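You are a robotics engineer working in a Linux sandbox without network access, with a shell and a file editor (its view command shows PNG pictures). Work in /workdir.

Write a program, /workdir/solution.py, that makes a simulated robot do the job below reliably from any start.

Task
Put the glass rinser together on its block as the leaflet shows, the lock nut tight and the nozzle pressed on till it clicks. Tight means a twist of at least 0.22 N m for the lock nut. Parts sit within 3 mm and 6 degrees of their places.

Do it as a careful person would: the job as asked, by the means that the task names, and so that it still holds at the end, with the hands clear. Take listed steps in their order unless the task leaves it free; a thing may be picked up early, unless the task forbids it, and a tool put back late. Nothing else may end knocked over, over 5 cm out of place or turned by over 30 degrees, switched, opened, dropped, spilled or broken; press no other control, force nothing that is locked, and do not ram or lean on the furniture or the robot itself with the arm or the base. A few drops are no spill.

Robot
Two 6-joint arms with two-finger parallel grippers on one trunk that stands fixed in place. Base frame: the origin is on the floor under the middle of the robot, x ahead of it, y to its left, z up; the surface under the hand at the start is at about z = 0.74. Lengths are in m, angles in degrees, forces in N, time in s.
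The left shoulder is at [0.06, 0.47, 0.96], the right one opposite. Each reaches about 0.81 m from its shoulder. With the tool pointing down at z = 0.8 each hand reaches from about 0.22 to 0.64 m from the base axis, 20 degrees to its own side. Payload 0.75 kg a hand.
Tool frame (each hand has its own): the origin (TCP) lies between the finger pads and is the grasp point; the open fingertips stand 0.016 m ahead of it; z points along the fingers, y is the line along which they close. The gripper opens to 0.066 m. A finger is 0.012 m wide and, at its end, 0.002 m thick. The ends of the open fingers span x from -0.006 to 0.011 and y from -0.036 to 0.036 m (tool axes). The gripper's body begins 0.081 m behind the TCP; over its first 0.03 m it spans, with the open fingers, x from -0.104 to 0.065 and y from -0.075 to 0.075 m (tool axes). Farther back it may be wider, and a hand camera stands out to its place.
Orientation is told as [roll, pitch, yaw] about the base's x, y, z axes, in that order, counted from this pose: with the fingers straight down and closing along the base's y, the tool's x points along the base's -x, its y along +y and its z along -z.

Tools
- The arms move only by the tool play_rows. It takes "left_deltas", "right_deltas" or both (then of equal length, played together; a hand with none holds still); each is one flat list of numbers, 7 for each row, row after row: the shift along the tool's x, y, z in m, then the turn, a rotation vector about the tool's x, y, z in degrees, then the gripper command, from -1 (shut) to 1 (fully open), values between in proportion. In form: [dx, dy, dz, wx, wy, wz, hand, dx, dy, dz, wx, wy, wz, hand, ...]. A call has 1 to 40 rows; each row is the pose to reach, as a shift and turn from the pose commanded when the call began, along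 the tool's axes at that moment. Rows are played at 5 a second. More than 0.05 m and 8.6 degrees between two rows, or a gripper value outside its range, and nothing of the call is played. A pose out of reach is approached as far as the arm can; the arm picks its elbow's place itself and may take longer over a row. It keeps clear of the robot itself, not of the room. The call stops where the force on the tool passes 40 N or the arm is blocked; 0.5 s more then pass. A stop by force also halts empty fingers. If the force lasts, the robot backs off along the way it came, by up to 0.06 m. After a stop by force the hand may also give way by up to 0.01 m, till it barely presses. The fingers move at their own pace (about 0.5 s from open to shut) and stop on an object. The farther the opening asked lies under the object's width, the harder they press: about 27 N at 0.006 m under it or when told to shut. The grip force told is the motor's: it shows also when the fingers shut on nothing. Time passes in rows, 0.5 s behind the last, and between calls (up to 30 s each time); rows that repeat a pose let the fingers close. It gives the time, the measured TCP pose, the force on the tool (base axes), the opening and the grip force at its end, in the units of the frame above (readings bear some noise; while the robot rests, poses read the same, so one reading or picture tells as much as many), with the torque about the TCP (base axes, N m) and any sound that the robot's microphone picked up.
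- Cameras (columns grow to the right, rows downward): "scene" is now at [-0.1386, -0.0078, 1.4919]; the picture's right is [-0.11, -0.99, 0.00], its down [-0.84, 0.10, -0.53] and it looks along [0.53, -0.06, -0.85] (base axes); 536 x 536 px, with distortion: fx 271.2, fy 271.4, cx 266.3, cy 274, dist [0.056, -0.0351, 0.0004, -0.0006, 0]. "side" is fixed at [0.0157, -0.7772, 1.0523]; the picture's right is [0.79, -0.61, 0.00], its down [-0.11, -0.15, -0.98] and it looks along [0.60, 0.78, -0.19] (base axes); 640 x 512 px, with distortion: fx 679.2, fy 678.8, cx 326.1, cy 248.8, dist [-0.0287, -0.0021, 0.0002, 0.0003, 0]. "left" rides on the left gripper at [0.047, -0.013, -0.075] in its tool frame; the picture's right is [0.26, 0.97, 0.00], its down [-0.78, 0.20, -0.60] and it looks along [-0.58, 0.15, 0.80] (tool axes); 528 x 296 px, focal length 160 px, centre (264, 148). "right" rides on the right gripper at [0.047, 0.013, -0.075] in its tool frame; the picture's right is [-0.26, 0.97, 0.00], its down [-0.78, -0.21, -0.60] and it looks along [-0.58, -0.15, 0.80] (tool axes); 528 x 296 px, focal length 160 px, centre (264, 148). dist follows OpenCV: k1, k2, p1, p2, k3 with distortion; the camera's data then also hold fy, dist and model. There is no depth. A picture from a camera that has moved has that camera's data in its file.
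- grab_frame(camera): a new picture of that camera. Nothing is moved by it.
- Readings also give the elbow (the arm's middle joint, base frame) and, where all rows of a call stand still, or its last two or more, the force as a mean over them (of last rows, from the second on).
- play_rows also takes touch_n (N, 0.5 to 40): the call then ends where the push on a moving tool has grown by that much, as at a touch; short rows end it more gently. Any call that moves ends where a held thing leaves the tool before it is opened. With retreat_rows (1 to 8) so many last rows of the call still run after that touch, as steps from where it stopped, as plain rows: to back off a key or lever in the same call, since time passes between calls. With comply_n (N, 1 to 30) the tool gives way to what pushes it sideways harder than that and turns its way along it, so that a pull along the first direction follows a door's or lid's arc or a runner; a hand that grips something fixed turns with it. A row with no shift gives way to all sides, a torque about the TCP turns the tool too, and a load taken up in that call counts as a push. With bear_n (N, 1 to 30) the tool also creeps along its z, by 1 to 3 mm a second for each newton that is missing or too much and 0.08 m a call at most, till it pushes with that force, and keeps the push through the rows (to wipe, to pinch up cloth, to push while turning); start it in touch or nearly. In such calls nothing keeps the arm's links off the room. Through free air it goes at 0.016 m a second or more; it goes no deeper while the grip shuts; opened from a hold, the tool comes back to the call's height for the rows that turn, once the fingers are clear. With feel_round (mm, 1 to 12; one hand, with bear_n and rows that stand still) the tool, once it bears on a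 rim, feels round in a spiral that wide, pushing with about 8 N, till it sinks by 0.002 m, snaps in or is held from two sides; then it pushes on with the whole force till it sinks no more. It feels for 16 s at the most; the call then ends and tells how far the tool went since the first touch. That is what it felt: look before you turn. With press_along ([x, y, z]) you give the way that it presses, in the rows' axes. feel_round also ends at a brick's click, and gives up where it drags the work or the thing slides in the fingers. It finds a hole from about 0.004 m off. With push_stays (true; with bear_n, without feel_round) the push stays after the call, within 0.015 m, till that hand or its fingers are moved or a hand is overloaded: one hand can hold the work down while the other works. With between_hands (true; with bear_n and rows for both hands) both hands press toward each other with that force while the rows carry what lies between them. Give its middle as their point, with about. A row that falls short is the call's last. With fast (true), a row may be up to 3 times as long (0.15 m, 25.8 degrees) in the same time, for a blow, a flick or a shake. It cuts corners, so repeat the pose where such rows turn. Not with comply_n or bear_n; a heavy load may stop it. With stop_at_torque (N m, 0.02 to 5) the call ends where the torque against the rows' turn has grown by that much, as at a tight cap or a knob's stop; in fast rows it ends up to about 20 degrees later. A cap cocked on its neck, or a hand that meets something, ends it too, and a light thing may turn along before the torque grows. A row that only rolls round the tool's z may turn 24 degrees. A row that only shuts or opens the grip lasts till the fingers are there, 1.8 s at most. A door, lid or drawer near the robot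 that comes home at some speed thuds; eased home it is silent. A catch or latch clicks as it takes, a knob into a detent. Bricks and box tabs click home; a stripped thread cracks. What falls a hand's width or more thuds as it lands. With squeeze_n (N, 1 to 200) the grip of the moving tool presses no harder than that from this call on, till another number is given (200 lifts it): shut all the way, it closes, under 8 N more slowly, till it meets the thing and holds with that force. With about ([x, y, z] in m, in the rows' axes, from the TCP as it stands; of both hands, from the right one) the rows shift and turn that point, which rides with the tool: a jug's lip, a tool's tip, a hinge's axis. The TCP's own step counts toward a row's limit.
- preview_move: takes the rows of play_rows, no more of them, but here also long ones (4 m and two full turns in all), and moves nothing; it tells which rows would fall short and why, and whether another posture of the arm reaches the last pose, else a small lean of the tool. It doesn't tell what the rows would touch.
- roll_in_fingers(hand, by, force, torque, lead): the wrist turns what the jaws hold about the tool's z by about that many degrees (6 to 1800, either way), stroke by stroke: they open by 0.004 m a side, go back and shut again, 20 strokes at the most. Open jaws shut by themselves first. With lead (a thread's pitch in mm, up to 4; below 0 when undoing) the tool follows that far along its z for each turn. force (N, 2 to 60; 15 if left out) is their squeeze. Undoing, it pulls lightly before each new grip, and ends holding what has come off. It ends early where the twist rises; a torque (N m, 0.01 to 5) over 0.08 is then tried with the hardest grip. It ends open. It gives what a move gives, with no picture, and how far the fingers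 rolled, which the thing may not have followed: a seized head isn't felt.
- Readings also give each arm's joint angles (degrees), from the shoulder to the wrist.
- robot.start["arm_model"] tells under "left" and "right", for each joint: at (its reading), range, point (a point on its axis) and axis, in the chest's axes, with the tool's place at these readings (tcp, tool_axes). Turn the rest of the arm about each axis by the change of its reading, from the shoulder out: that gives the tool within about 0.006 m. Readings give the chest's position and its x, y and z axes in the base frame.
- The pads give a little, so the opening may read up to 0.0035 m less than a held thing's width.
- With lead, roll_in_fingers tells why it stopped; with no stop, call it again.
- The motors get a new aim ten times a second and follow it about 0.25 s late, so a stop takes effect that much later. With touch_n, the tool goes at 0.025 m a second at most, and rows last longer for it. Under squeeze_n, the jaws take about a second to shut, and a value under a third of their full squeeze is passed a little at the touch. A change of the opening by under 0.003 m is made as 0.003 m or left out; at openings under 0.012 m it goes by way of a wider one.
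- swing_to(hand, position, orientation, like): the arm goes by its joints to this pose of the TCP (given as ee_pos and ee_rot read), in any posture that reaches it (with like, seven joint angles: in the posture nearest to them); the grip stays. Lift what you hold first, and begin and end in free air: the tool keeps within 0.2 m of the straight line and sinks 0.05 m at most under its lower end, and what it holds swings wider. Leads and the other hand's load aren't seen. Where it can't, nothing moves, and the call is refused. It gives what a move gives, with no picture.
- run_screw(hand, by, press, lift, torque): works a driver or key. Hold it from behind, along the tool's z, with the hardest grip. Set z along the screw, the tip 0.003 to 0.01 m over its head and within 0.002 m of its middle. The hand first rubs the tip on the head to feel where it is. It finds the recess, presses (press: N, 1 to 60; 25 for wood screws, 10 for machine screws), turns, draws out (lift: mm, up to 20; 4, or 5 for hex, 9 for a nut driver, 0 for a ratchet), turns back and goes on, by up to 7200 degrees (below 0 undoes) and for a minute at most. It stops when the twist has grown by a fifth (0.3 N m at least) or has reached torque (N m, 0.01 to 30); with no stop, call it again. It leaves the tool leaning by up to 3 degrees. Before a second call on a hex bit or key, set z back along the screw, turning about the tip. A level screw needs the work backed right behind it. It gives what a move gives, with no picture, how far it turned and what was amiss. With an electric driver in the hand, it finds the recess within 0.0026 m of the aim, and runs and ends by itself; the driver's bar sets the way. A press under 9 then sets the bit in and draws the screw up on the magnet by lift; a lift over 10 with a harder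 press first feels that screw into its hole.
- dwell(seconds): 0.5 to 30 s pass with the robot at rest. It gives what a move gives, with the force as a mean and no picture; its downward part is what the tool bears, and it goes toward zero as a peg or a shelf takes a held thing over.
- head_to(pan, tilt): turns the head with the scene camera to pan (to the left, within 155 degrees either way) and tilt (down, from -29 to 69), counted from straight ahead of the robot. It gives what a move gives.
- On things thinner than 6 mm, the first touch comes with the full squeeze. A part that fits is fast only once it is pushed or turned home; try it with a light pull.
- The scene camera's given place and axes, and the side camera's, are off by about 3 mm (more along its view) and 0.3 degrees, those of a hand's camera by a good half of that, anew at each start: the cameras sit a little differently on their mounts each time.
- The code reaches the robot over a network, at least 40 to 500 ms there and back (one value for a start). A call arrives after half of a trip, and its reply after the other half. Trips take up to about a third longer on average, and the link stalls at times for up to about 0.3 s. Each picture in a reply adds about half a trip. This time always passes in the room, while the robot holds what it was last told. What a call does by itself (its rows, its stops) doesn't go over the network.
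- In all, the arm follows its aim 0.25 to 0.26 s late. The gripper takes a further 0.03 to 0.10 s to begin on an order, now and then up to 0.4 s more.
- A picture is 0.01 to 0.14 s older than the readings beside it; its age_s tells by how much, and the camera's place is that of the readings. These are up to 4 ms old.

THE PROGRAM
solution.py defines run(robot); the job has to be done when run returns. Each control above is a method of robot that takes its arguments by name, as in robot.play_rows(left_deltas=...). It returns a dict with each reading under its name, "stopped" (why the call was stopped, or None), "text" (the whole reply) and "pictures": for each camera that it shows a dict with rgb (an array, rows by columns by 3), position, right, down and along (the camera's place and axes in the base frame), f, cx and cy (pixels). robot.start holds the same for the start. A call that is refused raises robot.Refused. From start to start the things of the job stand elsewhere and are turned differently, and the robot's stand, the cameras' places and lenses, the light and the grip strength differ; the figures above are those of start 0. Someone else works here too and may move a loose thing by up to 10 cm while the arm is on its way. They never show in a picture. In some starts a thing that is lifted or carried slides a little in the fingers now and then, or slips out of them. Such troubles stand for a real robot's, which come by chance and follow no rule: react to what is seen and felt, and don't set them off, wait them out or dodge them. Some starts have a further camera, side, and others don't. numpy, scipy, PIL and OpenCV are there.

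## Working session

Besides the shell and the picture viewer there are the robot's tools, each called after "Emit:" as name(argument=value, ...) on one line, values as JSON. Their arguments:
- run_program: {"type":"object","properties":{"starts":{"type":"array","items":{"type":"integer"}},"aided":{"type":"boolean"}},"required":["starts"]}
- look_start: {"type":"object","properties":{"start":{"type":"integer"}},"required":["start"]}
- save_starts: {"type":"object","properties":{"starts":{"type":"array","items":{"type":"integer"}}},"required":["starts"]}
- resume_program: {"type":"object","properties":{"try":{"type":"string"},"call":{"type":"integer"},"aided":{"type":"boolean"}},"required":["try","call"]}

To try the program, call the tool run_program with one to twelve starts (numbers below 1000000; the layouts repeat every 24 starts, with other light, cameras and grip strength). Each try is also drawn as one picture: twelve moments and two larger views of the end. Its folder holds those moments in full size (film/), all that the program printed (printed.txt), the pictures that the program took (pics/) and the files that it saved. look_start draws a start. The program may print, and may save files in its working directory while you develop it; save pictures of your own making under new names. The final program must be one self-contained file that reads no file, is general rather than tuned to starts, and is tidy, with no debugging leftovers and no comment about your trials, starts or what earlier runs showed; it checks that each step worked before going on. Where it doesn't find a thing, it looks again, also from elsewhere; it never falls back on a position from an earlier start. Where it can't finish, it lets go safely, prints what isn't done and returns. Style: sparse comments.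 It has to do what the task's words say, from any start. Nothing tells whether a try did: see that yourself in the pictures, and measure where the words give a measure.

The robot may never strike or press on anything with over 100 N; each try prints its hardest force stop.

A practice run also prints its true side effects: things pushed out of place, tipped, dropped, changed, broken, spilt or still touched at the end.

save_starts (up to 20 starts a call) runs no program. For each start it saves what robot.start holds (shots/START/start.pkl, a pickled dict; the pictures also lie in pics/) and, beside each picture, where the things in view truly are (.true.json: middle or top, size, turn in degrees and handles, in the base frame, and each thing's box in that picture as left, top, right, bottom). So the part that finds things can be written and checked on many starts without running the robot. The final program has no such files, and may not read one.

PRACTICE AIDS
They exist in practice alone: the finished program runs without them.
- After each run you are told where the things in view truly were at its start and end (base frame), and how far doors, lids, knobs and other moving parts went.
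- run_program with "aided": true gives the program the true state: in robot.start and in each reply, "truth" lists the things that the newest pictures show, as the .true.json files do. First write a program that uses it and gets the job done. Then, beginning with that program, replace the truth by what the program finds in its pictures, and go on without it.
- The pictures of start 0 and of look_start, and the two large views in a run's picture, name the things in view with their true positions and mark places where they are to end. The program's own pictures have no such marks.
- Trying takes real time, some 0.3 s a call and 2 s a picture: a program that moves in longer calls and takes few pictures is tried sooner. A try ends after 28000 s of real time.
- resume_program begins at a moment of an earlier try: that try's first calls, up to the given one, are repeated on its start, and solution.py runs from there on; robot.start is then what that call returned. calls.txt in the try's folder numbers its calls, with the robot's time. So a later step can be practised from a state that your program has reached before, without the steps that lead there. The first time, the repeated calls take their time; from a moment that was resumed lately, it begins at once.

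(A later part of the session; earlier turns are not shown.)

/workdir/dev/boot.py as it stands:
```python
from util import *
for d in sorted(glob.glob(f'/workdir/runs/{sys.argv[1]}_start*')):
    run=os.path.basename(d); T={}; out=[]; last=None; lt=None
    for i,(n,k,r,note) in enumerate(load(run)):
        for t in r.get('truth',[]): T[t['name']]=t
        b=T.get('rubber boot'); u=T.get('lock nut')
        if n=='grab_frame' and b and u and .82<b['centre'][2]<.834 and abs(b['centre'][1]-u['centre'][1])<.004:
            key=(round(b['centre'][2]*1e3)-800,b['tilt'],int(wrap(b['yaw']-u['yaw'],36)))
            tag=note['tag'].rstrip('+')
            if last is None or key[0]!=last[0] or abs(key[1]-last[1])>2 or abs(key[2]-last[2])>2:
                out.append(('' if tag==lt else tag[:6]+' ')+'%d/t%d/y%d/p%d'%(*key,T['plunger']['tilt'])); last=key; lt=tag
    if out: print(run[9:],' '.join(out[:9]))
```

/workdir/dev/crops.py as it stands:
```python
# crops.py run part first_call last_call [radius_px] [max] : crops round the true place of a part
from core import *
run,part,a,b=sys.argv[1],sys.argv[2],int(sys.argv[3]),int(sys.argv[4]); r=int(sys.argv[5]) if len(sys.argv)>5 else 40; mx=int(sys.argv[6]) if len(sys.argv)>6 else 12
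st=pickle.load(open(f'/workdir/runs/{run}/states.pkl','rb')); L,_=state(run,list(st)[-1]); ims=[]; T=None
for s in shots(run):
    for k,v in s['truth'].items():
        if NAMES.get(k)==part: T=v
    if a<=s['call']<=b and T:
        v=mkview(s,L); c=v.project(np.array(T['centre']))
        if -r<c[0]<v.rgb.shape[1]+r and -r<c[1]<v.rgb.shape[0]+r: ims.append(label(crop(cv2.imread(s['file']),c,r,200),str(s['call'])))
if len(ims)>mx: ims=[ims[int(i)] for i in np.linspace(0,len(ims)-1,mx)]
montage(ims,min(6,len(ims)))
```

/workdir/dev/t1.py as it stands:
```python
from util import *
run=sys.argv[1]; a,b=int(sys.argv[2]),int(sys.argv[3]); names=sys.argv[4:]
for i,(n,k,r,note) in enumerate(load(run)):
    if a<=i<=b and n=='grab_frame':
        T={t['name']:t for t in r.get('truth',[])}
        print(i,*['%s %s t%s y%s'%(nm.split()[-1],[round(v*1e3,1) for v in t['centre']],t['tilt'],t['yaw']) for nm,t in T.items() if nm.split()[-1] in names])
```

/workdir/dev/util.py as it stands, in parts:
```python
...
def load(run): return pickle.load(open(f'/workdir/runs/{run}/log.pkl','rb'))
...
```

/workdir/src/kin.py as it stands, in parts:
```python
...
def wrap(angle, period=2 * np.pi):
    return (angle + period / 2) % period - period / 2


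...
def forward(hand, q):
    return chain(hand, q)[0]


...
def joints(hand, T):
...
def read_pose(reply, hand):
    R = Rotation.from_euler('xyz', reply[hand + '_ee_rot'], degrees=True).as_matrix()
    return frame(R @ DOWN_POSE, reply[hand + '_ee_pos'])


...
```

Emit:
run_program(starts=[102,103,104,105,106,107,108,110,112,116,118,124], aided=true)

```text
start 102: the program ran to its end; ended at 1116 s after 542 calls; force stops 0; side effects: none; picture: runs/050_start102/film.png
truly, at the start (base frame, m): holding block middle [0.492, 0.081, 0.76], turned -92.0 degrees; valve body middle [0.458, 0.235, 0.769], turned -90.0 degrees; valve ball middle [0.645, 0.462, 0.746], turned 81.0 degrees; valve spring middle [0.647, 0.293, 0.753], turned 119.0 degrees; plunger middle [0.419, 0.438, 0.767], turned 61.0 degrees; rubber seal middle [0.538, 0.307, 0.755], turned -90.0 degrees; drip dish middle [0.593, -0.165, 0.754], turned -90.0 degrees; fibre washer middle [0.538, 0.229, 0.754], turned -90.0 degrees; rubber boot middle [0.471, 0.462, 0.748], turned 42.0 degrees; press star middle [0.472, -0.073, 0.76], turned -90.0 degrees; lock nut middle [0.619, 0.404, 0.75], turned 137.0 degrees; spray nozzle middle [0.463, -0.185, 0.756], turned -90.0 degrees; parts tray middle [0.538, -0.125, 0.751], turned -90.0 degrees; parts tray middle [0.538, 0.305, 0.748], turned -90.0 degrees; glass rinser leaflet middle [0.785, 0.141, 0.873], turned -90.0 degrees
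truly, at the end (base frame, m): holding block middle [0.488, 0.068, 0.76], turned -93.0 degrees; valve body middle [0.487, 0.068, 0.791], turned -93.0 degrees; valve ball middle [0.487, 0.068, 0.776], turned -19.0 degrees; valve spring middle [0.488, 0.068, 0.791], turned 58.0 degrees; plunger middle [0.487, 0.069, 0.827], turned 0.0 degrees; rubber seal middle [0.487, 0.069, 0.798], turned -153.0 degrees; drip dish middle [0.487, 0.069, 0.81], turned -34.0 degrees; fibre washer middle [0.487, 0.069, 0.805], turned -66.0 degrees; rubber boot middle [0.487, 0.069, 0.824], turned -35.0 degrees; press star middle [0.487, 0.066, 0.84], turned -80.0 degrees; lock nut middle [0.487, 0.068, 0.813], turned 145.0 degrees; spray nozzle middle [0.487, 0.07, 0.856], turned -57.0 degrees; parts tray middle [0.538, 0.305, 0.748], turned -90.0 degrees; parts tray middle [0.538, -0.125, 0.751], turned -90.0 degrees

start 103: the program ran to its end; ended at 1321 s after 585 calls; force stops 0; side effects: none; picture: runs/050_start103/film.png
truly, at the start (base frame, m): holding block middle [0.487, -0.059, 0.76], turned -83.0 degrees; valve body middle [0.423, 0.098, 0.769], turned -154.0 degrees; valve ball middle [0.62, 0.266, 0.75], turned 92.0 degrees; valve spring middle [0.458, 0.299, 0.746], turned 175.0 degrees; plunger middle [0.417, 0.243, 0.771], turned -34.0 degrees; rubber seal middle [0.538, 0.157, 0.755], turned -90.0 degrees; drip dish middle [0.598, -0.307, 0.754], turned -89.0 degrees; fibre washer middle [0.538, 0.079, 0.754], turned -90.0 degrees; rubber boot middle [0.537, 0.317, 0.748], turned 24.0 degrees; press star middle [0.475, -0.218, 0.76], turned -89.0 degrees; lock nut middle [0.449, 0.182, 0.75], turned -9.0 degrees; spray nozzle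 middle [0.468, -0.33, 0.756], turned -89.0 degrees; parts tray middle [0.542, -0.268, 0.751], turned -89.0 degrees; parts tray middle [0.538, 0.155, 0.748], turned -90.0 degrees
truly, at the end (base frame, m): holding block middle [0.483, -0.046, 0.76], turned -87.0 degrees; valve body middle [0.483, -0.047, 0.791], turned -147.0 degrees; valve ball middle [0.484, -0.046, 0.776], turned 100.0 degrees; valve spring middle [0.483, -0.046, 0.791], turned -177.0 degrees; plunger middle [0.482, -0.048, 0.827], turned -116.0 degrees; rubber seal middle [0.483, -0.047, 0.798], turned -148.0 degrees; drip dish middle [0.482, -0.047, 0.81], turned -50.0 degrees; fibre washer middle [0.483, -0.046, 0.805], turned -57.0 degrees; rubber boot middle [0.482, -0.047, 0.827], turned -15.0 degrees; press star middle [0.48, -0.051, 0.839], turned -127.0 degrees; lock nut middle [0.483, -0.047, 0.813], turned -30.0 degrees; spray nozzle middle [0.481, -0.049, 0.856], turned -42.0 degrees; parts tray middle [0.542, -0.268, 0.751], turned -89.0 degrees; parts tray middle [0.538, 0.155, 0.748], turned -90.0 degrees

start 104: the program ran to its end; ended at 1254 s after 564 calls; force stops 0; side effects: none; picture: runs/050_start104/film.png
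truly, at the start (base frame, m): holding block middle [0.503, 0.034, 0.76], turned -92.0 degrees; valve body middle [0.393, 0.426, 0.765], turned -121.0 degrees; valve ball middle [0.487, 0.283, 0.75], turned 151.0 degrees; valve spring middle [0.647, 0.247, 0.753], turned 39.0 degrees; plunger middle [0.508, 0.332, 0.771], turned -113.0 degrees; rubber seal middle [0.538, 0.257, 0.755], turned -90.0 degrees; drip dish middle [0.594, -0.215, 0.754], turned -85.0 degrees; fibre washer middle [0.538, 0.179, 0.754], turned -90.0 degrees; rubber boot middle [0.592, 0.331, 0.752], turned 14.0 degrees; press star middle [0.466, -0.135, 0.76], turned -85.0 degrees; lock nut middle [0.647, 0.3, 0.75], turned -84.0 degrees; spray nozzle middle [0.466, -0.246, 0.756], turned -85.0 degrees; parts tray middle [0.538, 0.255, 0.748], turned -90.0 degrees; parts tray middle [0.536, -0.18, 0.751], turned -85.0 degrees
truly, at the end (base frame, m): holding block middle [0.497, 0.021, 0.76], turned -93.0 degrees; valve body middle [0.496, 0.021, 0.791], turned 147.0 degrees; valve ball middle [0.496, 0.02, 0.776], turned -51.0 degrees; valve spring middle [0.497, 0.021, 0.791], turned -2.0 degrees; plunger middle [0.496, 0.022, 0.827], turned -153.0 degrees; rubber seal middle [0.496, 0.021, 0.798], turned -154.0 degrees; drip dish middle [0.495, 0.021, 0.81], turned -52.0 degrees; fibre washer middle [0.496, 0.021, 0.805], turned -66.0 degrees; rubber boot middle [0.496, 0.022, 0.827], turned -22.0 degrees; press star middle [0.492, 0.022, 0.84], turned -155.0 degrees; lock nut middle [0.496, 0.021, 0.813], turned -144.0 degrees; spray nozzle middle [0.496, 0.024, 0.856], turned -58.0 degrees; parts tray middle [0.538, 0.255, 0.748], turned -90.0 degrees; parts tray middle [0.536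, -0.18, 0.751], turned -85.0 degrees

start 105: the program ran to its end; ended at 1378 s after 620 calls; force stops 0; side effects: none; picture: runs/050_start105/film.png
truly, at the start (base frame, m): holding block middle [0.511, 0.03, 0.76], turned -87.0 degrees; valve body middle [0.432, 0.182, 0.769], turned 122.0 degrees; valve ball middle [0.409, 0.425, 0.746], turned 173.0 degrees; valve spring middle [0.625, 0.243, 0.753], turned -91.0 degrees; plunger middle [0.594, 0.193, 0.771], turned 133.0 degrees; rubber seal middle [0.538, 0.257, 0.755], turned -90.0 degrees; drip dish middle [0.593, -0.215, 0.754], turned -90.0 degrees; fibre washer middle [0.538, 0.179, 0.754], turned -90.0 degrees; rubber boot middle [0.478, 0.338, 0.752], turned -138.0 degrees; press star middle [0.472, -0.123, 0.76], turned -90.0 degrees; lock nut middle [0.601, 0.293, 0.75], turned -41.0 degrees; spray nozzle middle [0.463, -0.235, 0.756], turned -90.0 degrees; parts tray middle [0.538, -0.175, 0.751], turned -90.0 degrees; parts tray middle [0.538, 0.255, 0.748], turned -90.0 degrees
truly, at the end (base frame, m): holding block middle [0.506, 0.013, 0.76], turned -93.0 degrees; valve body middle [0.506, 0.013, 0.791], turned 86.0 degrees; valve ball middle [0.505, 0.012, 0.776], turned 70.0 degrees; valve spring middle [0.506, 0.013, 0.791], turned 166.0 degrees; plunger middle [0.506, 0.014, 0.827], turned 57.0 degrees; rubber seal middle [0.505, 0.013, 0.798], turned -154.0 degrees; drip dish middle [0.506, 0.014, 0.81], turned -60.0 degrees; fibre washer middle [0.506, 0.013, 0.805], turned -68.0 degrees; rubber boot middle [0.506, 0.014, 0.827], turned 137.0 degrees; press star middle [0.504, 0.014, 0.84], turned -145.0 degrees; lock nut middle [0.506, 0.013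, 0.813], turned -100.0 degrees; spray nozzle middle [0.507, 0.016, 0.856], turned -61.0 degrees; parts tray middle [0.538, 0.255, 0.748], turned -90.0 degrees; parts tray middle [0.538, -0.175, 0.751], turned -90.0 degrees

start 106: the program ran to its end; ended at 1349 s after 634 calls; force stops 0; side effects: none; picture: runs/050_start106/film.png
truly, at the start (base frame, m): holding block middle [0.489, 0.084, 0.76], turned -92.0 degrees; valve body middle [0.431, 0.257, 0.769], turned -171.0 degrees; valve ball middle [0.413, 0.333, 0.75], turned -90.0 degrees; valve spring middle [0.479, 0.352, 0.753], turned -136.0 degrees; plunger middle [0.466, 0.438, 0.767], turned -138.0 degrees; rubber seal middle [0.538, 0.307, 0.755], turned -90.0 degrees; drip dish middle [0.593, -0.165, 0.754], turned -90.0 degrees; fibre washer middle [0.538, 0.229, 0.754], turned -90.0 degrees; rubber boot middle [0.606, 0.311, 0.752], turned -24.0 degrees; press star middle [0.472, -0.073, 0.76], turned -90.0 degrees; lock nut middle [0.568, 0.406, 0.75], turned 163.0 degrees; spray nozzle middle [0.463, -0.185, 0.756], turned -90.0 degrees; parts tray middle [0.538, 0.305, 0.748], turned -90.0 degrees; parts tray middle [0.538, -0.125, 0.751], turned -90.0 degrees
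truly, at the end (base frame, m): holding block middle [0.344, 0.01, 0.76], turned -88.0 degrees; valve body middle [0.344, 0.01, 0.791], turned 150.0 degrees; valve spring middle [0.346, 0.011, 0.779], turned -166.0 degrees; plunger middle [0.344, 0.01, 0.815], turned -179.0 degrees; rubber seal middle [0.344, 0.011, 0.798], turned -152.0 degrees; drip dish middle [0.344, 0.011, 0.81], turned -34.0 degrees; fibre washer middle [0.343, 0.01, 0.805], turned -67.0 degrees; rubber boot middle [0.344, 0.01, 0.826], turned -47.0 degrees; press star middle [0.357, 0.025, 0.834], turned -10.0 degrees; lock nut middle [0.344, 0.01, 0.813], turned 9.0 degrees; spray nozzle middle [0.463, -0.185, 0.756], turned -90.0 degrees; parts tray middle [0.538, 0.305, 0.748], turned -90.0 degrees; parts tray middle [0.538, -0.125, 0.751], turned -90.0 degrees
Stopped: the star is nowhere to be seen. Not done: fit the star, fit the nozzle, stand the nozzle upright, put the block back

start 107: the program ran to its end; ended at 1553 s after 604 calls; force stops 0; side effects: none; picture: runs/050_start107/film.png
truly, at the start (base frame, m): holding block middle [0.513, -0.01, 0.76], turned -90.0 degrees; valve body middle [0.643, 0.174, 0.769], turned 122.0 degrees; valve spring middle [0.637, 0.304, 0.753], turned 44.0 degrees; plunger middle [0.574, 0.272, 0.771], turned 20.0 degrees; rubber seal middle [0.538, 0.207, 0.755], turned -90.0 degrees; drip dish middle [0.588, -0.26, 0.754], turned -86.0 degrees; fibre washer middle [0.538, 0.129, 0.754], turned -90.0 degrees; rubber boot middle [0.475, 0.312, 0.752], turned -155.0 degrees; press star middle [0.461, -0.177, 0.76], turned -86.0 degrees; lock nut middle [0.607, 0.365, 0.746], turned 61.0 degrees; spray nozzle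 middle [0.46, -0.289, 0.756], turned -86.0 degrees; parts tray middle [0.531, -0.224, 0.751], turned -86.0 degrees
truly, at the end (base frame, m): holding block middle [0.507, 0.004, 0.76], turned -94.0 degrees; valve body middle [0.507, 0.004, 0.791], turned 84.0 degrees; valve spring middle [0.507, 0.004, 0.791], turned 3.0 degrees; plunger middle [0.507, 0.003, 0.827], turned -8.0 degrees; rubber seal middle [0.507, 0.004, 0.798], turned -148.0 degrees; drip dish middle [0.507, 0.004, 0.81], turned -53.0 degrees; fibre washer middle [0.507, 0.004, 0.805], turned -63.0 degrees; rubber boot middle [0.507, 0.003, 0.827], turned -126.0 degrees; press star middle [0.506, 0.001, 0.84], turned -142.0 degrees; lock nut middle [0.507, 0.004, 0.813], turned 4.0 degrees; spray nozzle middle [0.509, 0.002, 0.856], turned -51.0 degrees; parts tray middle [0.531, -0.224, 0.751], turned -86.0 degrees; parts tray middle [0.535, 0.205, 0.748], turned -90.0 degrees

start 108: the program ran to its end; ended at 1319 s after 568 calls; force stops 0; side effects: none; picture: runs/050_start108/film.png
truly, at the start (base frame, m): holding block middle [0.496, -0.067, 0.76], turned -84.0 degrees; valve body middle [0.454, 0.323, 0.765], turned -111.0 degrees; valve ball middle [0.492, 0.159, 0.75], turned 134.0 degrees; valve spring middle [0.563, 0.229, 0.753], turned 156.0 degrees; plunger middle [0.527, 0.314, 0.767], turned 16.0 degrees; rubber seal middle [0.538, 0.157, 0.755], turned -90.0 degrees; drip dish middle [0.593, -0.315, 0.754], turned -90.0 degrees; fibre washer middle [0.538, 0.079, 0.754], turned -90.0 degrees; rubber boot middle [0.511, 0.259, 0.752], turned -90.0 degrees; press star middle [0.472, -0.223, 0.76], turned -90.0 degrees; lock nut middle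 [0.648, 0.216, 0.75], turned 85.0 degrees; spray nozzle middle [0.463, -0.335, 0.756], turned -90.0 degrees; parts tray middle [0.538, 0.155, 0.748], turned -90.0 degrees; parts tray middle [0.538, -0.275, 0.751], turned -90.0 degrees
truly, at the end (base frame, m): holding block middle [0.493, -0.057, 0.76], turned -87.0 degrees; valve body middle [0.492, -0.057, 0.791], turned -147.0 degrees; valve ball middle [0.492, -0.055, 0.776], turned 58.0 degrees; valve spring middle [0.493, -0.056, 0.791], turned 62.0 degrees; plunger middle [0.492, -0.057, 0.827], turned -79.0 degrees; rubber seal middle [0.492, -0.056, 0.798], turned -78.0 degrees; drip dish middle [0.493, -0.056, 0.81], turned -50.0 degrees; fibre washer middle [0.493, -0.057, 0.805], turned -61.0 degrees; rubber boot middle [0.492, -0.057, 0.824], turned -82.0 degrees; press star middle [0.49, -0.06, 0.839], turned -139.0 degrees; lock nut middle [0.492, -0.057, 0.813], turned 26.0 degrees; spray nozzle middle [0.493, -0.059, 0.856], turned -47.0 degrees; parts tray middle [0.538, -0.275, 0.751], turned -90.0 degrees; parts tray middle [0.538, 0.155, 0.748], turned -90.0 degrees

start 110: the program ran to its end; ended at 1545 s after 636 calls; force stops 0; side effects: none; picture: runs/050_start110/film.png
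truly, at the start (base frame, m): holding block middle [0.498, 0.085, 0.76], turned -93.0 degrees; valve body middle [0.452, 0.253, 0.769], turned -61.0 degrees; valve ball middle [0.586, 0.354, 0.75], turned -179.0 degrees; valve spring middle [0.62, 0.327, 0.753], turned -69.0 degrees; plunger middle [0.648, 0.457, 0.747], turned 178.0 degrees; rubber seal middle [0.538, 0.307, 0.755], turned -90.0 degrees; drip dish middle [0.585, -0.163, 0.754], turned -89.0 degrees; fibre washer middle [0.538, 0.229, 0.754], turned -90.0 degrees; rubber boot middle [0.503, 0.378, 0.752], turned 155.0 degrees; press star middle [0.462, -0.074, 0.76], turned -89.0 degrees; lock nut middle [0.639, 0.28, 0.75], turned 101.0 degrees; spray nozzle middle [0.456, -0.186, 0.756], turned -89.0 degrees; parts tray middle [0.529, -0.124, 0.751], turned -89.0 degrees
truly, at the end (base frame, m): holding block middle [0.497, 0.074, 0.76], turned -104.0 degrees; valve body middle [0.497, 0.074, 0.791], turned -104.0 degrees; valve ball middle [0.498, 0.074, 0.776], turned -175.0 degrees; valve spring middle [0.498, 0.074, 0.791], turned 165.0 degrees; plunger middle [0.496, 0.074, 0.827], turned -167.0 degrees; rubber seal middle [0.497, 0.074, 0.798], turned -161.0 degrees; drip dish middle [0.497, 0.073, 0.81], turned -47.0 degrees; fibre washer middle [0.497, 0.074, 0.805], turned -75.0 degrees; rubber boot middle [0.497, 0.074, 0.824], turned 111.0 degrees; press star middle [0.495, 0.071, 0.839], turned -109.0 degrees; lock nut middle [0.497, 0.074, 0.813], turned 39.0 degrees; spray nozzle middle [0.495, 0.074, 0.856], turned -85.0 degrees; parts tray middle [0.538, 0.305, 0.748], turned -90.0 degrees; parts tray middle [0.532, -0.127, 0.751], turned -88.0 degrees

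start 112: the program ran to its end; ended at 634 s after 238 calls; force stops 0; side effects: none; picture: runs/050_start112/film.png
truly, at the start (base frame, m): holding block middle [0.581, 0.038, 0.76], turned 169.0 degrees; valve body middle [0.578, 0.418, 0.765], turned 160.0 degrees; valve ball middle [0.682, 0.259, 0.746], turned 75.0 degrees; valve spring middle [0.491, 0.226, 0.753], turned -122.0 degrees; plunger middle [0.425, 0.327, 0.771], turned -116.0 degrees; rubber seal middle [0.538, 0.257, 0.755], turned -90.0 degrees; drip dish middle [0.593, -0.215, 0.754], turned -90.0 degrees; fibre washer middle [0.538, 0.179, 0.754], turned -90.0 degrees; rubber boot middle [0.58, 0.335, 0.752], turned 145.0 degrees; press star middle [0.472, -0.123, 0.76], turned -90.0 degrees; lock nut middle [0.62, 0.249, 0.75], turned 170.0 degrees; spray nozzle middle [0.463, -0.235, 0.756], turned -90.0 degrees; parts tray middle [0.538, -0.175, 0.751], turned -90.0 degrees; parts tray middle [0.538, 0.255, 0.748], turned -90.0 degrees; glass rinser leaflet middle [0.802, 0.065, 0.873], turned -90.0 degrees
truly, at the end (base frame, m): holding block middle [0.275, -0.023, 0.76], turned 170.0 degrees; valve body middle [0.352, 0.001, 0.765], turned 114.0 degrees; valve ball middle [0.682, 0.259, 0.746], turned 75.0 degrees; valve spring middle [0.491, 0.226, 0.753], turned -122.0 degrees; plunger middle [0.425, 0.327, 0.771], turned -116.0 degrees; rubber seal middle [0.538, 0.257, 0.755], turned -90.0 degrees; drip dish middle [0.593, -0.215, 0.754], turned -90.0 degrees; fibre washer middle [0.538, 0.179, 0.754], turned -90.0 degrees; rubber boot middle [0.58, 0.335, 0.752], turned 145.0 degrees; press star middle [0.472, -0.123, 0.76], turned -90.0 degrees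; lock nut middle [0.62, 0.249, 0.75], turned 170.0 degrees; spray nozzle middle [0.463, -0.235, 0.756], turned -90.0 degrees; parts tray middle [0.538, 0.255, 0.748], turned -90.0 degrees; parts tray middle [0.538, -0.175, 0.751], turned -90.0 degrees
Stopped: the body is nowhere to be seen. Not done: fit the body, fit the ball, fit the spring, fit the plunger, fit the seal, fit the dish, fit the washer, fit the nut, tighten the nut, feel the flats of the nut, fit the boot, fit the star, fit the nozzle, stand the nozzle upright, put the block back

start 116: the program ran to its end; ended at 1361 s after 549 calls; force stops 0; side effects: none; picture: runs/050_start116/film.png
truly, at the start (base frame, m): holding block middle [0.543, -0.016, 0.76], turned 169.0 degrees; valve body middle [0.458, 0.135, 0.769], turned -90.0 degrees; valve ball middle [0.458, 0.329, 0.758], turned -11.0 degrees; valve spring middle [0.421, 0.194, 0.753], turned -111.0 degrees; plunger middle [0.426, 0.274, 0.771], turned -5.0 degrees; rubber seal middle [0.538, 0.207, 0.755], turned -90.0 degrees; drip dish middle [0.593, -0.265, 0.754], turned -90.0 degrees; fibre washer middle [0.538, 0.129, 0.754], turned -90.0 degrees; rubber boot middle [0.623, 0.192, 0.752], turned -143.0 degrees; press star middle [0.472, -0.173, 0.76], turned -90.0 degrees; lock nut middle [0.611, 0.308, 0.75], turned 95.0 degrees; spray nozzle middle [0.463, -0.285, 0.756], turned -90.0 degrees; parts tray middle [0.538, -0.225, 0.751], turned -90.0 degrees; parts tray middle [0.538, 0.205, 0.748], turned -90.0 degrees
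truly, at the end (base frame, m): holding block middle [0.535, 0.001, 0.76], turned -170.0 degrees; valve body middle [0.535, 0.001, 0.791], turned -111.0 degrees; valve ball middle [0.535, 0.0, 0.776], turned -112.0 degrees; valve spring middle [0.535, 0.0, 0.791], turned 114.0 degrees; plunger middle [0.535, 0.002, 0.827], turned -111.0 degrees; rubber seal middle [0.535, 0.001, 0.798], turned -142.0 degrees; drip dish middle [0.535, 0.0, 0.81], turned -54.0 degrees; fibre washer middle [0.535, 0.001, 0.805], turned -63.0 degrees; rubber boot middle [0.535, 0.002, 0.827], turned -173.0 degrees; press star middle [0.538, 0.003, 0.839], turned -2.0 degrees; lock nut middle [0.535, 0.001, 0.813], turned 98.0 degrees; spray nozzle middle [0.535, 0.004, 0.856], turned -39.0 degrees; parts tray middle [0.538, -0.225, 0.751], turned -90.0 degrees; parts tray middle [0.538, 0.205, 0.748], turned -90.0 degrees

start 118: the program ran to its end; ended at 1215 s after 570 calls; force stops 0; side effects: none; picture: runs/050_start118/film.png
truly, at the start (base frame, m): holding block middle [0.502, 0.041, 0.76], turned -97.0 degrees; valve body middle [0.458, 0.185, 0.769], turned -90.0 degrees; valve spring middle [0.419, 0.303, 0.753], turned -169.0 degrees; plunger middle [0.526, 0.319, 0.771], turned -163.0 degrees; rubber seal middle [0.538, 0.257, 0.755], turned -90.0 degrees; drip dish middle [0.593, -0.22, 0.754], turned -93.0 degrees; fibre washer middle [0.538, 0.179, 0.754], turned -90.0 degrees; rubber boot middle [0.562, 0.361, 0.752], turned 0.0 degrees; press star middle [0.477, -0.122, 0.76], turned -93.0 degrees; lock nut middle [0.626, 0.238, 0.75], turned -153.0 degrees; spray nozzle middle [0.463, -0.233, 0.756], turned -93.0 degrees; parts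 tray middle [0.541, -0.177, 0.751], turned -93.0 degrees; parts tray middle [0.538, 0.255, 0.748], turned -90.0 degrees
truly, at the end (base frame, m): holding block middle [0.336, 0.008, 0.76], turned -95.0 degrees; valve body middle [0.336, 0.008, 0.791], turned -95.0 degrees; valve spring middle [0.337, 0.008, 0.791], turned 115.0 degrees; plunger middle [0.337, 0.008, 0.827], turned 134.0 degrees; rubber seal middle [0.337, 0.008, 0.798], turned -149.0 degrees; drip dish middle [0.336, 0.009, 0.81], turned -77.0 degrees; fibre washer middle [0.337, 0.008, 0.805], turned -64.0 degrees; rubber boot middle [0.336, 0.008, 0.827], turned 68.0 degrees; press star middle [0.34, 0.006, 0.84], turned -34.0 degrees; lock nut middle [0.336, 0.008, 0.813], turned 156.0 degrees; spray nozzle middle [0.346, 0.053, 0.815], turned 47.0 degrees; parts tray middle [0.538, 0.255, 0.748], turned -90.0 degrees; parts tray middle [0.541, -0.177, 0.751], turned -93.0 degrees
Stopped: the nozzle does not click. Not done: fit the nozzle, stand the nozzle upright, put the block back

start 124: the program ran to its end; ended at 795 s after 318 calls; force stops 0; side effects: none; picture: runs/050_start124/film.png
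truly, at the start (base frame, m): holding block middle [0.529, 0.097, 0.76], turned 100.0 degrees; valve body middle [0.439, 0.231, 0.769], turned -18.0 degrees; valve ball middle [0.417, 0.315, 0.75], turned 58.0 degrees; valve spring middle [0.498, 0.405, 0.753], turned -155.0 degrees; plunger middle [0.611, 0.34, 0.771], turned -175.0 degrees; rubber seal middle [0.538, 0.307, 0.755], turned -90.0 degrees; drip dish middle [0.593, -0.165, 0.754], turned -90.0 degrees; fibre washer middle [0.538, 0.229, 0.754], turned -90.0 degrees; rubber boot middle [0.472, 0.468, 0.748], turned -173.0 degrees; press star middle [0.472, -0.073, 0.76], turned -90.0 degrees; lock nut middle [0.608, 0.277, 0.75], turned 61.0 degrees; spray nozzle middle [0.463, -0.185, 0.756], turned -90.0 degrees; parts tray middle [0.538, 0.305, 0.748], turned -90.0 degrees; parts tray middle [0.538, -0.125, 0.751], turned -90.0 degrees; glass rinser leaflet middle [0.811, 0.186, 0.873], turned -88.0 degrees
truly, at the end (base frame, m): holding block middle [0.338, 0.01, 0.76], turned 106.0 degrees; valve body middle [0.338, 0.01, 0.791], turned -75.0 degrees; valve ball middle [0.339, 0.011, 0.776], turned -12.0 degrees; valve spring middle [0.337, 0.01, 0.791], turned -171.0 degrees; plunger middle [0.338, 0.009, 0.827], turned 136.0 degrees; rubber seal middle [0.339, 0.01, 0.798], turned -150.0 degrees; drip dish middle [0.566, -0.277, 0.758], turned -94.0 degrees; fibre washer middle [0.538, 0.229, 0.754], turned -90.0 degrees; rubber boot middle [0.472, 0.468, 0.748], turned -173.0 degrees; press star middle [0.472, -0.073, 0.76], turned -90.0 degrees; lock nut middle [0.608, 0.277, 0.75], turned 61.0 degrees; spray nozzle middle [0.463, -0.185, 0.756], turned -90.0 degrees; parts tray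 middle [0.538, 0.305, 0.748], turned -90.0 degrees; parts tray middle [0.538, -0.125, 0.751], turned -90.0 degrees
Stopped: the dish has been moved. Not done: fit the dish, fit the washer, fit the nut, tighten the nut, feel the flats of the nut, fit the boot, fit the star, fit the nozzle, stand the nozzle upright, put the block back
```

```bash
cd /workdir/dev; python3 sum.py 050 420; python3 boot.py 050; grep -h "  flats" ../runs/050*/dev.txt | cut -c8-100
```

```text
== 102 (L6) wall 1512 sim 1115.8 | 
== 103 (L7) wall 1755 sim 1321.2 | 
   search
== 104 (L8) wall 1642 sim 1253.7 | 
== 105 (L9) wall 1802 sim 1377.6 | 
   CAUGHT seal x3
== 106 (L10) wall 1759 sim 1349.0 | Stopped: the star is nowhere to be seen. Not done: fit the star, fit the nozzle, stand the nozzle upright, put
   star_held: the star catches on the plunger; star_held+: the star is not in its place; search x18
== 107 (L11) wall 1894 sim 1552.6 | 
   body: the body has been moved; search
== 108 (L12) wall 1757 sim 1318.8 | 
== 110 (L14) wall 1919 sim 1544.4 | 
   find_the_parts: the hand cameras do not agree with the arms; CAUGHT seal; search; put_the_block_back ! 628 left hand out of reach, approached as far as the arm can: row 30 (
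== 112 (L16) wall 775 sim 633.9 | Stopped: the body is nowhere to be seen. Not done: fit the body, fit the ball, fit the spring, fit the plunger
   CAUGHT body x4; body_held: the body catches on the block; body_held+: the body is not in its place; search x18
== 116 (L20) wall 1808 sim 1360.4 | 
== 118 (L22) wall 1751 sim 1214.5 | Stopped: the nozzle does not click. Not done: fit the nozzle, stand the nozzle upright, put the block back
   dish: the dish has been moved
== 124 (L4) wall 992 sim 795.1 | Stopped: the dish has been moved. Not done: fit the dish, fit the washer, fit the nut, tighten the nut, feel t
   spring: the spring has been moved; CAUGHT plunger; dish_held ! 261 stopped in row 7 (right hand): the held thing left the tool; the c; dish_held: stopped in row 7 (right hand): the held thing le; search x2; dish_held: the dish has been moved x4
102 boot_h 30/t4/y-17/p2 27/t0/y-18/p1 star_h 27/t4/y-18/p2 27/t0/y11/p2 stand_ 27/t2/y6/p1 put_th 24/t0/y1/p1
103 boot_h 32/t4/y17/p6 27/t4/y17/p2 star_h 27/t0/y16/p6
104 boot_h 30/t4/y15/p6 27/t4/y17/p3 star_h 27/t0/y15/p3
105 boot_h 32/t4/y-16/p5 27/t5/y-16/p2 star_h 27/t2/y-15/p2
106 boot_h 30/t4/y14/p5 27/t2/y15/p4 star_h 27/t0/y-18/p4 26/t11/y16/p1
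107 boot_h 30/t5/y16/p3 27/t5/y15/p1 star_h 27/t0/y13/p2
108 boot_h 30/t4/y15/p4 27/t4/y15/p2 star_h 27/t5/y12/p1 26/t5/y2/p1 stand_ 24/t0/y0/p2
110 boot_h 32/t4/y13/p4 26/t7/y13/p2 star_h 26/t7/y8/p2 24/t0/y0/p2
116 boot_h 32/t2/y16/p5 27/t5/y16/p1 star_h 27/t0/y16/p1 stand_ 27/t0/y-18/p2 put_th 27/t0/y17/p3
118 boot_h 31/t3/y16/p4 27/t0/y16/p4
 nut [36.8 37.6 37.6 37.2 36.4 36. ] 0.4156 err -0.7231 [-0.4 -0.5  0.5]
 boot [24.2 23.4 23.6 23.8 24.  24. ] 0.1499 err -2.781 [0.8 0.1 0.5]
 nut [36.7 37.2 37.5 37.4 36.4 35.8] 0.404 err -0.4989 [-0.1 -0.5  3.2]
 boot [23.7 23.2 23.8 23.5 24.1 23.9] 0.1482 err -0.6539 [ 0.4 -0.3  2.7]
 nut [37.1 37.4 37.4 37.1 36.3 36.3] 0.3154 err 0.2573 [ 0.5 -2.2  1.3]
 boot [23.8 23.4 23.4 23.  23.8 23.8] 0.1749 err 4.128 [ 3.1 -0.   2.6]
 nut [37.5 37.5 36.7 35.9 36.6 37.2] 0.39 err -0.09944 [ 0.4 -1.1  2.7]
 boot [23.9 23.8 23.6 23.2 23.2 23.5] 0.1882 err -4.229 [ 2.6 -1.   1.4]
 nut [37.4 37.4 37.1 36.  36.  37.1] 0.4036 err -1.518 [-0.2 -0.7  3.1]
 boot [23.8 23.4 23.4 23.1 23.4 23.4] 0.1167 err 3.045 [ 1.8 -0.2  2.6]
 nut [36.9 37.3 37.5 37.2 36.5 36. ] 0.3492 err 0.4585 [-0.3 -0.4  1.3]
 boot [23.4 22.6 23.4 23.9 23.9 23.6] 0.278 err 3.943 [ 1.7 -0.8  0.8]
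 nut [36.8 36.  36.  37.1 37.5 37.5] 0.439 err 0.1928 [ 0.1 -2.   1. ]
 boot [23.7 23.2 22.7 23.4 24.1 23.5] 0.244 err 4.145 [ 1.  -1.3  1.7]
 nut [37.4 37.4 36.5 35.7 36.8 37.4] 0.4101 err -0.6883 [ 0.  -1.6  2.9]
 boot [23.8 23.5 23.8 23.5 23.8 23.2] 0.05071 err 4.252 [ 0.2 -0.5  1.4]
 nut [36.7 36.  36.4 37.4 37.8 37.4] 0.4471 err 1.263 [ 0.  -0.6  0.7]
 boot [24.5 24.5 23.8 23.  23.4 23.4] 0.3857 err 4.262 [-0. -0.  1.]
 nut [37.6 37.2 36.8 36.  36.4 37.2] 0.3742 err 0.4723 [-0.1 -1.3  0.8]
 boot [23.6 24.4 23.6 24.4 23.6 23.2] 0.1975 err 2.052 [2.  0.  2.4]
```

```bash
cd /workdir/dev; cat > t6.py <<'E'
from util import *
for d in sorted(glob.glob(f'/workdir/runs/{sys.argv[1]}_start*')):
    run=os.path.basename(d); T={}; out=[]; S=pickle.load(open(d+'/states.pkl','rb'))
    if 'boot' not in S: continue
    off=pickle.loads(S['boot'])['arms']['left']['v'][0]
    for i,(n,k,r,note) in enumerate(load(run)):
        for t in r.get('truth',[]): T[t['name']]=t
        if 'left_ee_pos' in r: last=r
        if n=='grab_frame' and note.get('tag','').startswith('boot'):
            P=forward('left',joints('left',read_pose(last,'left'))+off); b=T['rubber boot']
            if np.linalg.norm(P[:3,3]-b['centre'])<0.025:
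                h=np.degrees(np.arctan2(P[1,1],P[0,1]))
                out.append('%.0f(%.0f)w%.1f'%(wrap(b['yaw']+18-h,36),wrap(b['yaw']-T['lock nut']['yaw']-18,36),last['left_grip_width']*1e3))
    print(run[9:],*out)
E
python3 t6.py 050; cd ..; awk '/STATE ball /,/STATE plunger /' runs/050_start106/dev.txt | grep -v "settle\|  stack" | cut -c1-150
```

```text
102 -14(-12)w38.8 4(-12)w38.8 1(-14)w23.2 2(1)w23.2 2(1)w23.2 2(1)w25.0
103 -13(7)w39.1 1(7)w39.1 1(7)w23.2 1(0)w23.2 1(0)w23.2 1(-1)w25.1
104 12(-6)w38.6 -3(-6)w38.6 -4(-6)w23.4 -3(-3)w23.4 -3(-3)w23.4 -3(-3)w25.0
105 13(16)w38.5 5(16)w38.5 2(14)w23.8 3(3)w23.8 3(3)w23.8 2(2)w25.1
106 9(-17)w39.5 -3(-17)w39.5 -2(-16)w23.1 -2(-4)w23.1 -2(-4)w23.1 -2(-4)w24.8
107 -15(7)w38.6 -3(7)w38.6 -3(8)w22.7 -2(-2)w22.7 -2(-2)w22.7 -2(-2)w25.0
108 16(17)w38.5 -3(17)w38.5 -4(17)w22.7 -4(-4)w22.7 -4(-4)w22.7 -3(-3)w24.9
110 -4(14)w39.1 -4(14)w39.1 -4(14)w23.5 -4(-5)w23.5 -4(-5)w23.5 -4(-5)w23.5
116 3(-8)w39.2 -4(-8)w39.2 -3(-7)w23.4 -3(-2)w23.4 -3(-2)w23.4 -3(-2)w24.8
118 -2(10)w39.2 -2(10)w39.2 -2(10)w23.2 -2(-2)w23.2 -2(-2)w23.2 -2(-2)w24.8
STATE ball 93 t 224.4
  found ball at [413 333 750] err [-1.7 -0.7  0.1] tilt 0/0 48,62 44,58
  hold cost 47.09 clear, slant, lean, q5, opening, pad -0.09008 8 8 -17.23 24 [2.5 0.  6.3]
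  over ball 0.8556 at [413 333 750] err [-1.6 -0.8  0.1] tilt 0/0
  at ball 0.9091 at [413 333 750] err [-1.9 -0.9  0.1] tilt 0/1
  grip 10.9 6.7
  in hand [-0.4  0.1  0.6 -0.  -0.   0. ] 0.8108 at [413 333 776] err [-1.3 -0.8 -1.3] tilt 0/20
STATE ball_held 109 t 262.3
  in hand [ 0.2 -0.   0.1  0.   0.  -0. ] 0.8108 at [345   8 837] err [-2.1  0.1  0.3] tilt 0/20
  in hand [ 0.2 -0.   0.   0.   0.  -0. ] 0.7207 at [345   8 833] err [-1.9 -0.2  1.3] tilt 0/20
  bore 0.7551 before 0.4192
  bore 0.7491 before 0.4192
STATE spring 126 t 287.1
  found spring at [479 352 753] err [-0.6  0.8 -0.1] tilt 0/0 47,62 39,35L 37,36L
  hold cost 0.1075 clear, slant, lean, q5, opening, pad 12.7 0 0 4.34 24 [ 0.  0. 12.]
  over spring 0.6324 at [479 352 753] err [-2.1 -0.8 -0.1] tilt 0/0
  at spring 0.6858 at [479 352 753] err [-2.3 -0.8 -0.1] tilt 0/0
  grip 11.5 7
  in hand [-0.3 -0.4 -0.  -0.6 -0.1 -0. ] 0.4202 at [479 352 778] err [-2.  -1.  -0.2] tilt 1/1
  in hand [  0.1  -0.4   6.5  -0.  -24.5  -0. ] 0.5455 at [479 352 778] err [-0.9 -1.3 -7.1] tilt 24/1
STATE spring_held 139 t 319.3
  in hand [-0.4  0.2 -0.8 -0.3 -1.   0. ] 0.546 at [345   9 837] err [-2.  -0.6  2.9] tilt 1/1
  in hand [-0.4  0.2 -0.5 -0.3 -0.4  0. ] 0.4598 at [345   9 835] err [-2.2 -0.3  2.4] tilt 0/1
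  in hand [ 0.6 -0.3  2.7  0.  17.8 -0. ] 0.5128 at [345   9 835] err [-3.6  1.1 -0.2] tilt 19/1
  bore 0.2917 before 0.7491
STATE plunger 154 t 342.1
```

```bash
cd /workdir/dev; cat > t6.py <<'E'
from util import *
for d in sorted(glob.glob(f'/workdir/runs/{sys.argv[1]}_start*'))[:7]:
    run=os.path.basename(d); T={}; out=[]; S=pickle.load(open(d+'/states.pkl','rb'))
    if 'boot' not in S: continue
    off=pickle.loads(S['boot'])['arms']['left']['v'][0]
    for i,(n,k,r,note) in enumerate(load(run)):
        for t in r.get('truth',[]): T[t['name']]=t
        if k.get('squeeze_n')==7 and note.get('tag','').startswith('boot'):
            P=forward('left',joints('left',read_pose(r,'left'))+off); b=T['rubber boot']
            h=np.degrees(np.arctan2(P[1,1],P[0,1])); a=wrap(b['yaw']+18-h,36)
            out.append('%.0f:%.1f/%.1f'%(a,r['left_grip_width']*1e3-26.3*np.cos(np.radians(18-abs(a))),r['left_finger_force']))
    print(run[9:],*out)
E
python3 t6.py 050; python3 t1.py 050_start106 110 200 ball spring plunger | cut -c1-150; python3 crops.py 050_start106 body 120 155 50 8
```

```text
102 -9:-1.8/4.9 -2:-1.9/5.5 4:-1.9/6.0 9:-2.2/5.3 15:-2.3/5.8 -14:-2.2/6.0
103 -6:-2.0/5.5 -0:-1.8/4.5 5:-1.8/5.0 11:-2.6/7.1 17:-2.2/4.9 -13:-2.3/5.4
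104 -17:-2.5/5.8 -10:-2.7/7.6 -4:-2.1/5.7 1:-2.2/5.6 7:-2.0/5.0 12:-2.3/6.1
105 17:-2.4/5.8 -12:-2.4/6.1 -5:-2.0/4.8 1:-1.9/4.5 7:-2.6/6.1 13:-2.7/7.0
106 17:-2.5/7.0 -13:-2.8/7.1 -7:-2.4/6.3 -1:-2.1/5.2 4:-2.1/4.7 10:-2.6/7.2
107 -6:-2.3/5.4 0:-2.4/6.6 4:-2.1/5.5 9:-2.1/5.1 15:-2.4/6.2 -15:-2.7/6.5
108 -15:-2.6/7.3 -8:-2.7/7.2 -2:-2.6/7.0 4:-2.1/4.4 10:-1.9/4.9 16:-2.8/7.3
111 ball [345.0, 8.0, 837.0] t20 y-150.0 spring [479.0, 352.0, 753.0] t0 y-136.0 plunger [466.0, 438.0, 767.0] t0 y-138.0
113 ball [345.0, 8.0, 833.0] t20 y-150.0 spring [479.0, 352.0, 753.0] t0 y-136.0 plunger [466.0, 438.0, 767.0] t0 y-138.0
124 ball [344.0, 10.0, 776.0] t20 y-150.0 spring [479.0, 352.0, 753.0] t0 y-136.0 plunger [466.0, 438.0, 767.0] t0 y-138.0
126 spring [479.0, 352.0, 753.0] t0 y-136.0 plunger [466.0, 438.0, 767.0] t0 y-138.0
128 spring [479.0, 352.0, 753.0] t0 y-136.0 plunger [466.0, 438.0, 767.0] t0 y-138.0
130 spring [479.0, 352.0, 753.0] t0 y-136.0 plunger [466.0, 438.0, 767.0] t0 y-138.0
132 spring [479.0, 352.0, 753.0] t0 y-136.0 plunger [466.0, 438.0, 767.0] t0 y-138.0
134 spring [479.0, 352.0, 753.0] t0 y-136.0 plunger [466.0, 438.0, 767.0] t0 y-138.0
136 spring [479.0, 352.0, 753.0] t0 y-136.0 plunger [466.0, 438.0, 767.0] t0 y-138.0
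139 spring [479.0, 352.0, 778.0] t1 y-136.0 plunger [466.0, 438.0, 767.0] t0 y-138.0
141 spring [345.0, 9.0, 837.0] t1 y-175.0 plunger [466.0, 438.0, 767.0] t0 y-138.0
143 spring [345.0, 9.0, 835.0] t1 y-176.0 plunger [466.0, 438.0, 767.0] t0 y-138.0
152 ball [343.0, 10.0, 776.0] t24 y-148.0 spring [345.0, 9.0, 791.0] t3 y-178.0 plunger [466.0, 438.0, 767.0] t0 y-138.0
154 spring [345.0, 9.0, 791.0] t3 y-178.0 plunger [466.0, 438.0, 767.0] t0 y-138.0
156 spring [345.0, 9.0, 791.0] t3 y-178.0 plunger [466.0, 438.0, 767.0] t0 y-138.0
158 spring [345.0, 9.0, 791.0] t3 y-178.0 plunger [466.0, 438.0, 767.0] t0 y-138.0
160 spring [345.0, 9.0, 791.0] t3 y-178.0 plunger [466.0, 438.0, 767.0] t0 y-138.0
162 spring [345.0, 9.0, 791.0] t3 y-178.0 plunger [466.0, 438.0, 767.0] t0 y-138.0
164 spring [345.0, 9.0, 791.0] t3 y-178.0 plunger [466.0, 438.0, 767.0] t0 y-138.0
167 spring [345.0, 9.0, 791.0] t3 y-178.0 plunger [467.0, 438.0, 792.0] t0 y-138.0
169 spring [345.0, 9.0, 791.0] t3 y-178.0 plunger [345.0, 10.0, 853.0] t1 y172.0
171 spring [345.0, 9.0, 791.0] t3 y-178.0 plunger [346.0, 10.0, 852.0] t1 y172.0
181 spring [345.0, 10.0, 791.0] t3 y-177.0 plunger [345.0, 10.0, 832.0] t0 y171.0
185 spring [345.0, 10.0, 791.0] t3 y-176.0 plunger [345.0, 10.0, 827.0] t3 y173.0
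187 spring [345.0, 10.0, 791.0] t3 y-176.0 plunger [345.0, 10.0, 827.0] t3 y173.0
189 spring [345.0, 10.0, 791.0] t3 y-176.0 plunger [345.0, 10.0, 827.0] t3 y173.0
191 spring [345.0, 10.0, 791.0] t3 y-176.0 plunger [345.0, 10.0, 827.0] t3 y173.0
193 spring [345.0, 10.0, 791.0] t3 y-176.0 plunger [345.0, 10.0, 827.0] t3 y173.0
195 spring [345.0, 10.0, 791.0] t3 y-176.0 plunger [345.0, 10.0, 827.0] t3 y173.0
200 spring [345.0, 10.0, 791.0] t3 y-176.0 plunger [345.0, 10.0, 827.0] t3 y173.0
```

View /workdir/dev/m.png

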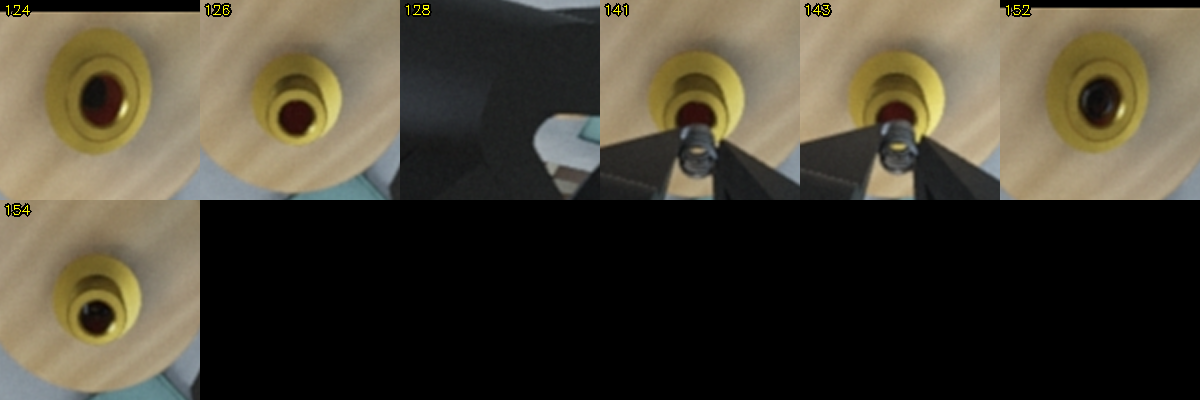

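```bash
cd /workdir; awk '/STATE star /,0' runs/050_start106/dev.txt | grep -v "settle\|  stack [bdwn]" | head -24 | cut -c1-210; echo; awk '/STATE nozzle /,0' runs/050_start118/dev.txt | grep -v "  stack [bdwn]" | head -24 | cut -c1-230; grep "  stack pl\|  stack st" runs/050_start118/dev.txt | tail -2
```

```text
STATE star 479 t 988.2
  stack plunger 0.7061 at [345  11 827] err [-2.1 -1.4  0. ] tilt 3/4
  found star at [472 -74 760] err [1.  6.  1.5] tilt 0/0 82,34 59,26 18,13
  hold cost 1.62 clear, slant, lean, q5, opening, pad 25.06 4 4 -9.976 19 [23. -0.  2.]
  over star 0.7185 at [472 -74 760] err [0.9 6.2 1.5] tilt 0/0
  at star 0.4346 at [472 -75 760] err [-0.1  6.4  1.5] tilt 0/0
  grip 7 27.7
  in hand [-1.7 -0.2  1.2 -0.7 -1.2 -0.2] 0.6376 at [472 -75 784] err [ 0.8  6.5 -0.1] tilt 1/0
STATE star_held 499 t 1034
  in hand [-0.1  0.   0.4 -0.7  0.6  0.3] 0.5946 at [345   8 868] err [0.2 6.1 0. ] tilt 1/2
  in hand [-0.5  0.3 -0.5  0.1 -1.7 -0.1] 0.6339 at [347   9 866] err [-0.2  5.7 -0.3] tilt 2/2
MISHAP the star catches on the plunger
  stack plunger 0.4488 at [345  11 827] err [-0.3 -1.   0. ] tilt 3/4
STATE star_held+ 509 t 1047
  in hand [0.  0.1 0.1 0.4 1.  0.4] 0.6699 at [350   8 868] err [-5.2  5.1 -0.1] tilt 3/3
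  in hand [ 0.4  0.3 -0.7 -0.3  1.7  0.4] 0.5783 at [351   9 868] err [-5.6  4.9  1. ] tilt 1/0
  in hand [ 0.6  0.2 -0.6  1.4  1.8  0.6] 0.6307 at [351  12 852] err [-5.3  4.7  1.5] tilt 2/2
  down 8 short 3.582 [0.1 2.4 3.7] [1.5, 1.4, 4.3] <star [351, 12, 852] [847, 857] t2 y-44.0> <plunger [345, 10, 821] [793, 848] t4 y179.0>
  in hand [-0.   0.4 -1.1  0.2 -1.4 -0.3] 0.649 at [351  11 846] err [-5.9  5.5  0.5] tilt 3/1
  down 14 short 2.355 [-0.5  1.6  3.2] [-0.9, -2.5, 3.2] <star [351, 11, 846] [840, 851] t1 y-44.0> <plunger [344, 10, 815] [787, 842] t1 y-179.0>
  SEATED? star 0.259 0.2921 tint 0.096907616 high -2.077 at [357  25 834] err [ -9.1 -10.2   3.4] tilt 6/37
  stack plunger 0.4009 at [344  10 815] err [ 0.6  1.6 12. ] tilt 3/1
MISHAP the star is not in its place
  SEATED? star 0.2878 0.2878 tint 0.08344835 high -0.3801 at [357  25 834] err [ -7.8 -15.2   5.2] tilt 1/37

STATE nozzle 518 t 1096
  found nozzle at [ 463 -233  756] err [ 4.4  0.7 -0.4] tilt 0/0 65,34 45,14L 28,26L
  hold cost 0.1235 clear, slant, lean, q5, opening, pad 26.68 0 0 0.2569 29 [0. 0. 9.]
  over nozzle 0.7713 at [ 463 -233  756] err [ 4.   1.  -0.4] tilt 0/0
    settle [0.7 1.  1.9] trim [0.2 0.5 2. ]
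    settle [-1.4 -0.4  0.7] trim [0.9 0.7 1.6]
    settle [-0.2 -0.6  0.2] trim [1.  1.  1.5]
  at nozzle 0.643 at [ 463 -233  756] err [ 4.7  0.9 -0.4] tilt 0/0
  grip 16 25.2
  in hand [-0.2  0.   0.1 -0.1 -0.2 -0. ] 0.724 at [ 464 -233  781] err [ 4.9  0.9 -0.6] tilt 0/0
STATE nozzle_held 533 t 1131
  in hand [ 0.4  0.1 -0.6 -0.5  2.  -0. ] 0.7623 at [337  12 876] err [4.2 0.1 2.1] tilt 2/1
  in hand [ 0.3  0.2  0.2  0.1  1.  -0. ] 0.543 at [339  12 874] err [3.9 0.4 1.3] tilt 1/1
    settle [0.9 0.1 0.4] trim [0.5 0.9 1.3]
    settle [1.9 1.3 0.7] trim [-0.4  0.3  1. ]
    settle [ 0.7  0.6 -3.2] trim [-0.7  0.   2.5]
    settle [-0.3 -1.3  0.1] trim [-0.6  0.7  2.4]
    settle [-2.  -0.5 -2.1] trim [0.4 0.9 3.5]
    settle [ 0.7 -0.4  1.6] trim [0.1 1.1 2.7]
STATE click 545 t 1150
  press 12.5 [1.1 2.2 2.8] [1.3, 3.0, 17.0] <nozzle [338, 12, 860] [843, 876] t41 y-50.0> <plunger [335, 6, 827] [799, 854] t7 y140.0> <boot [335, 7, 827] [819, 836] t3 y64.0>
  press 15 [1.5 2.4 2.6] [3.6, 4.4, 19.9] <nozzle [338, 12, 859] [843, 876] t41 y-50.0> <plunger [335, 7, 827] [799, 854] t6 y137.0> <boot [335, 6, 827] [819, 835] t0 y63.0>
  press 18 [1.6 2.6 2.5] [2.9, 4.4, 20.0] <nozzle [338, 12, 859] [843, 876] t41 y-50.0> <plunger [335, 7, 827] [799, 854] t6 y133.0> <boot [335, 6, 827] [819, 835] t1 y65.0>
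  press 21 [1.6 2.7 2.3] [2.8, 2.3, 23.7] <nozzle [338, 12, 859] [843, 876] t41 y-50.0> <plunger [335, 7, 827] [799, 854] t6 y133.0> <boot [336, 6, 827] [819, 836] t3 y65.0>
  stack plunger 0.6796 at [337   9 827] err [ 4.2  1.1 -0. ] tilt 4/3
  stack star 0.7695 at [341   9 839] err [-0.5  4.9  0.2] tilt 5/3
```

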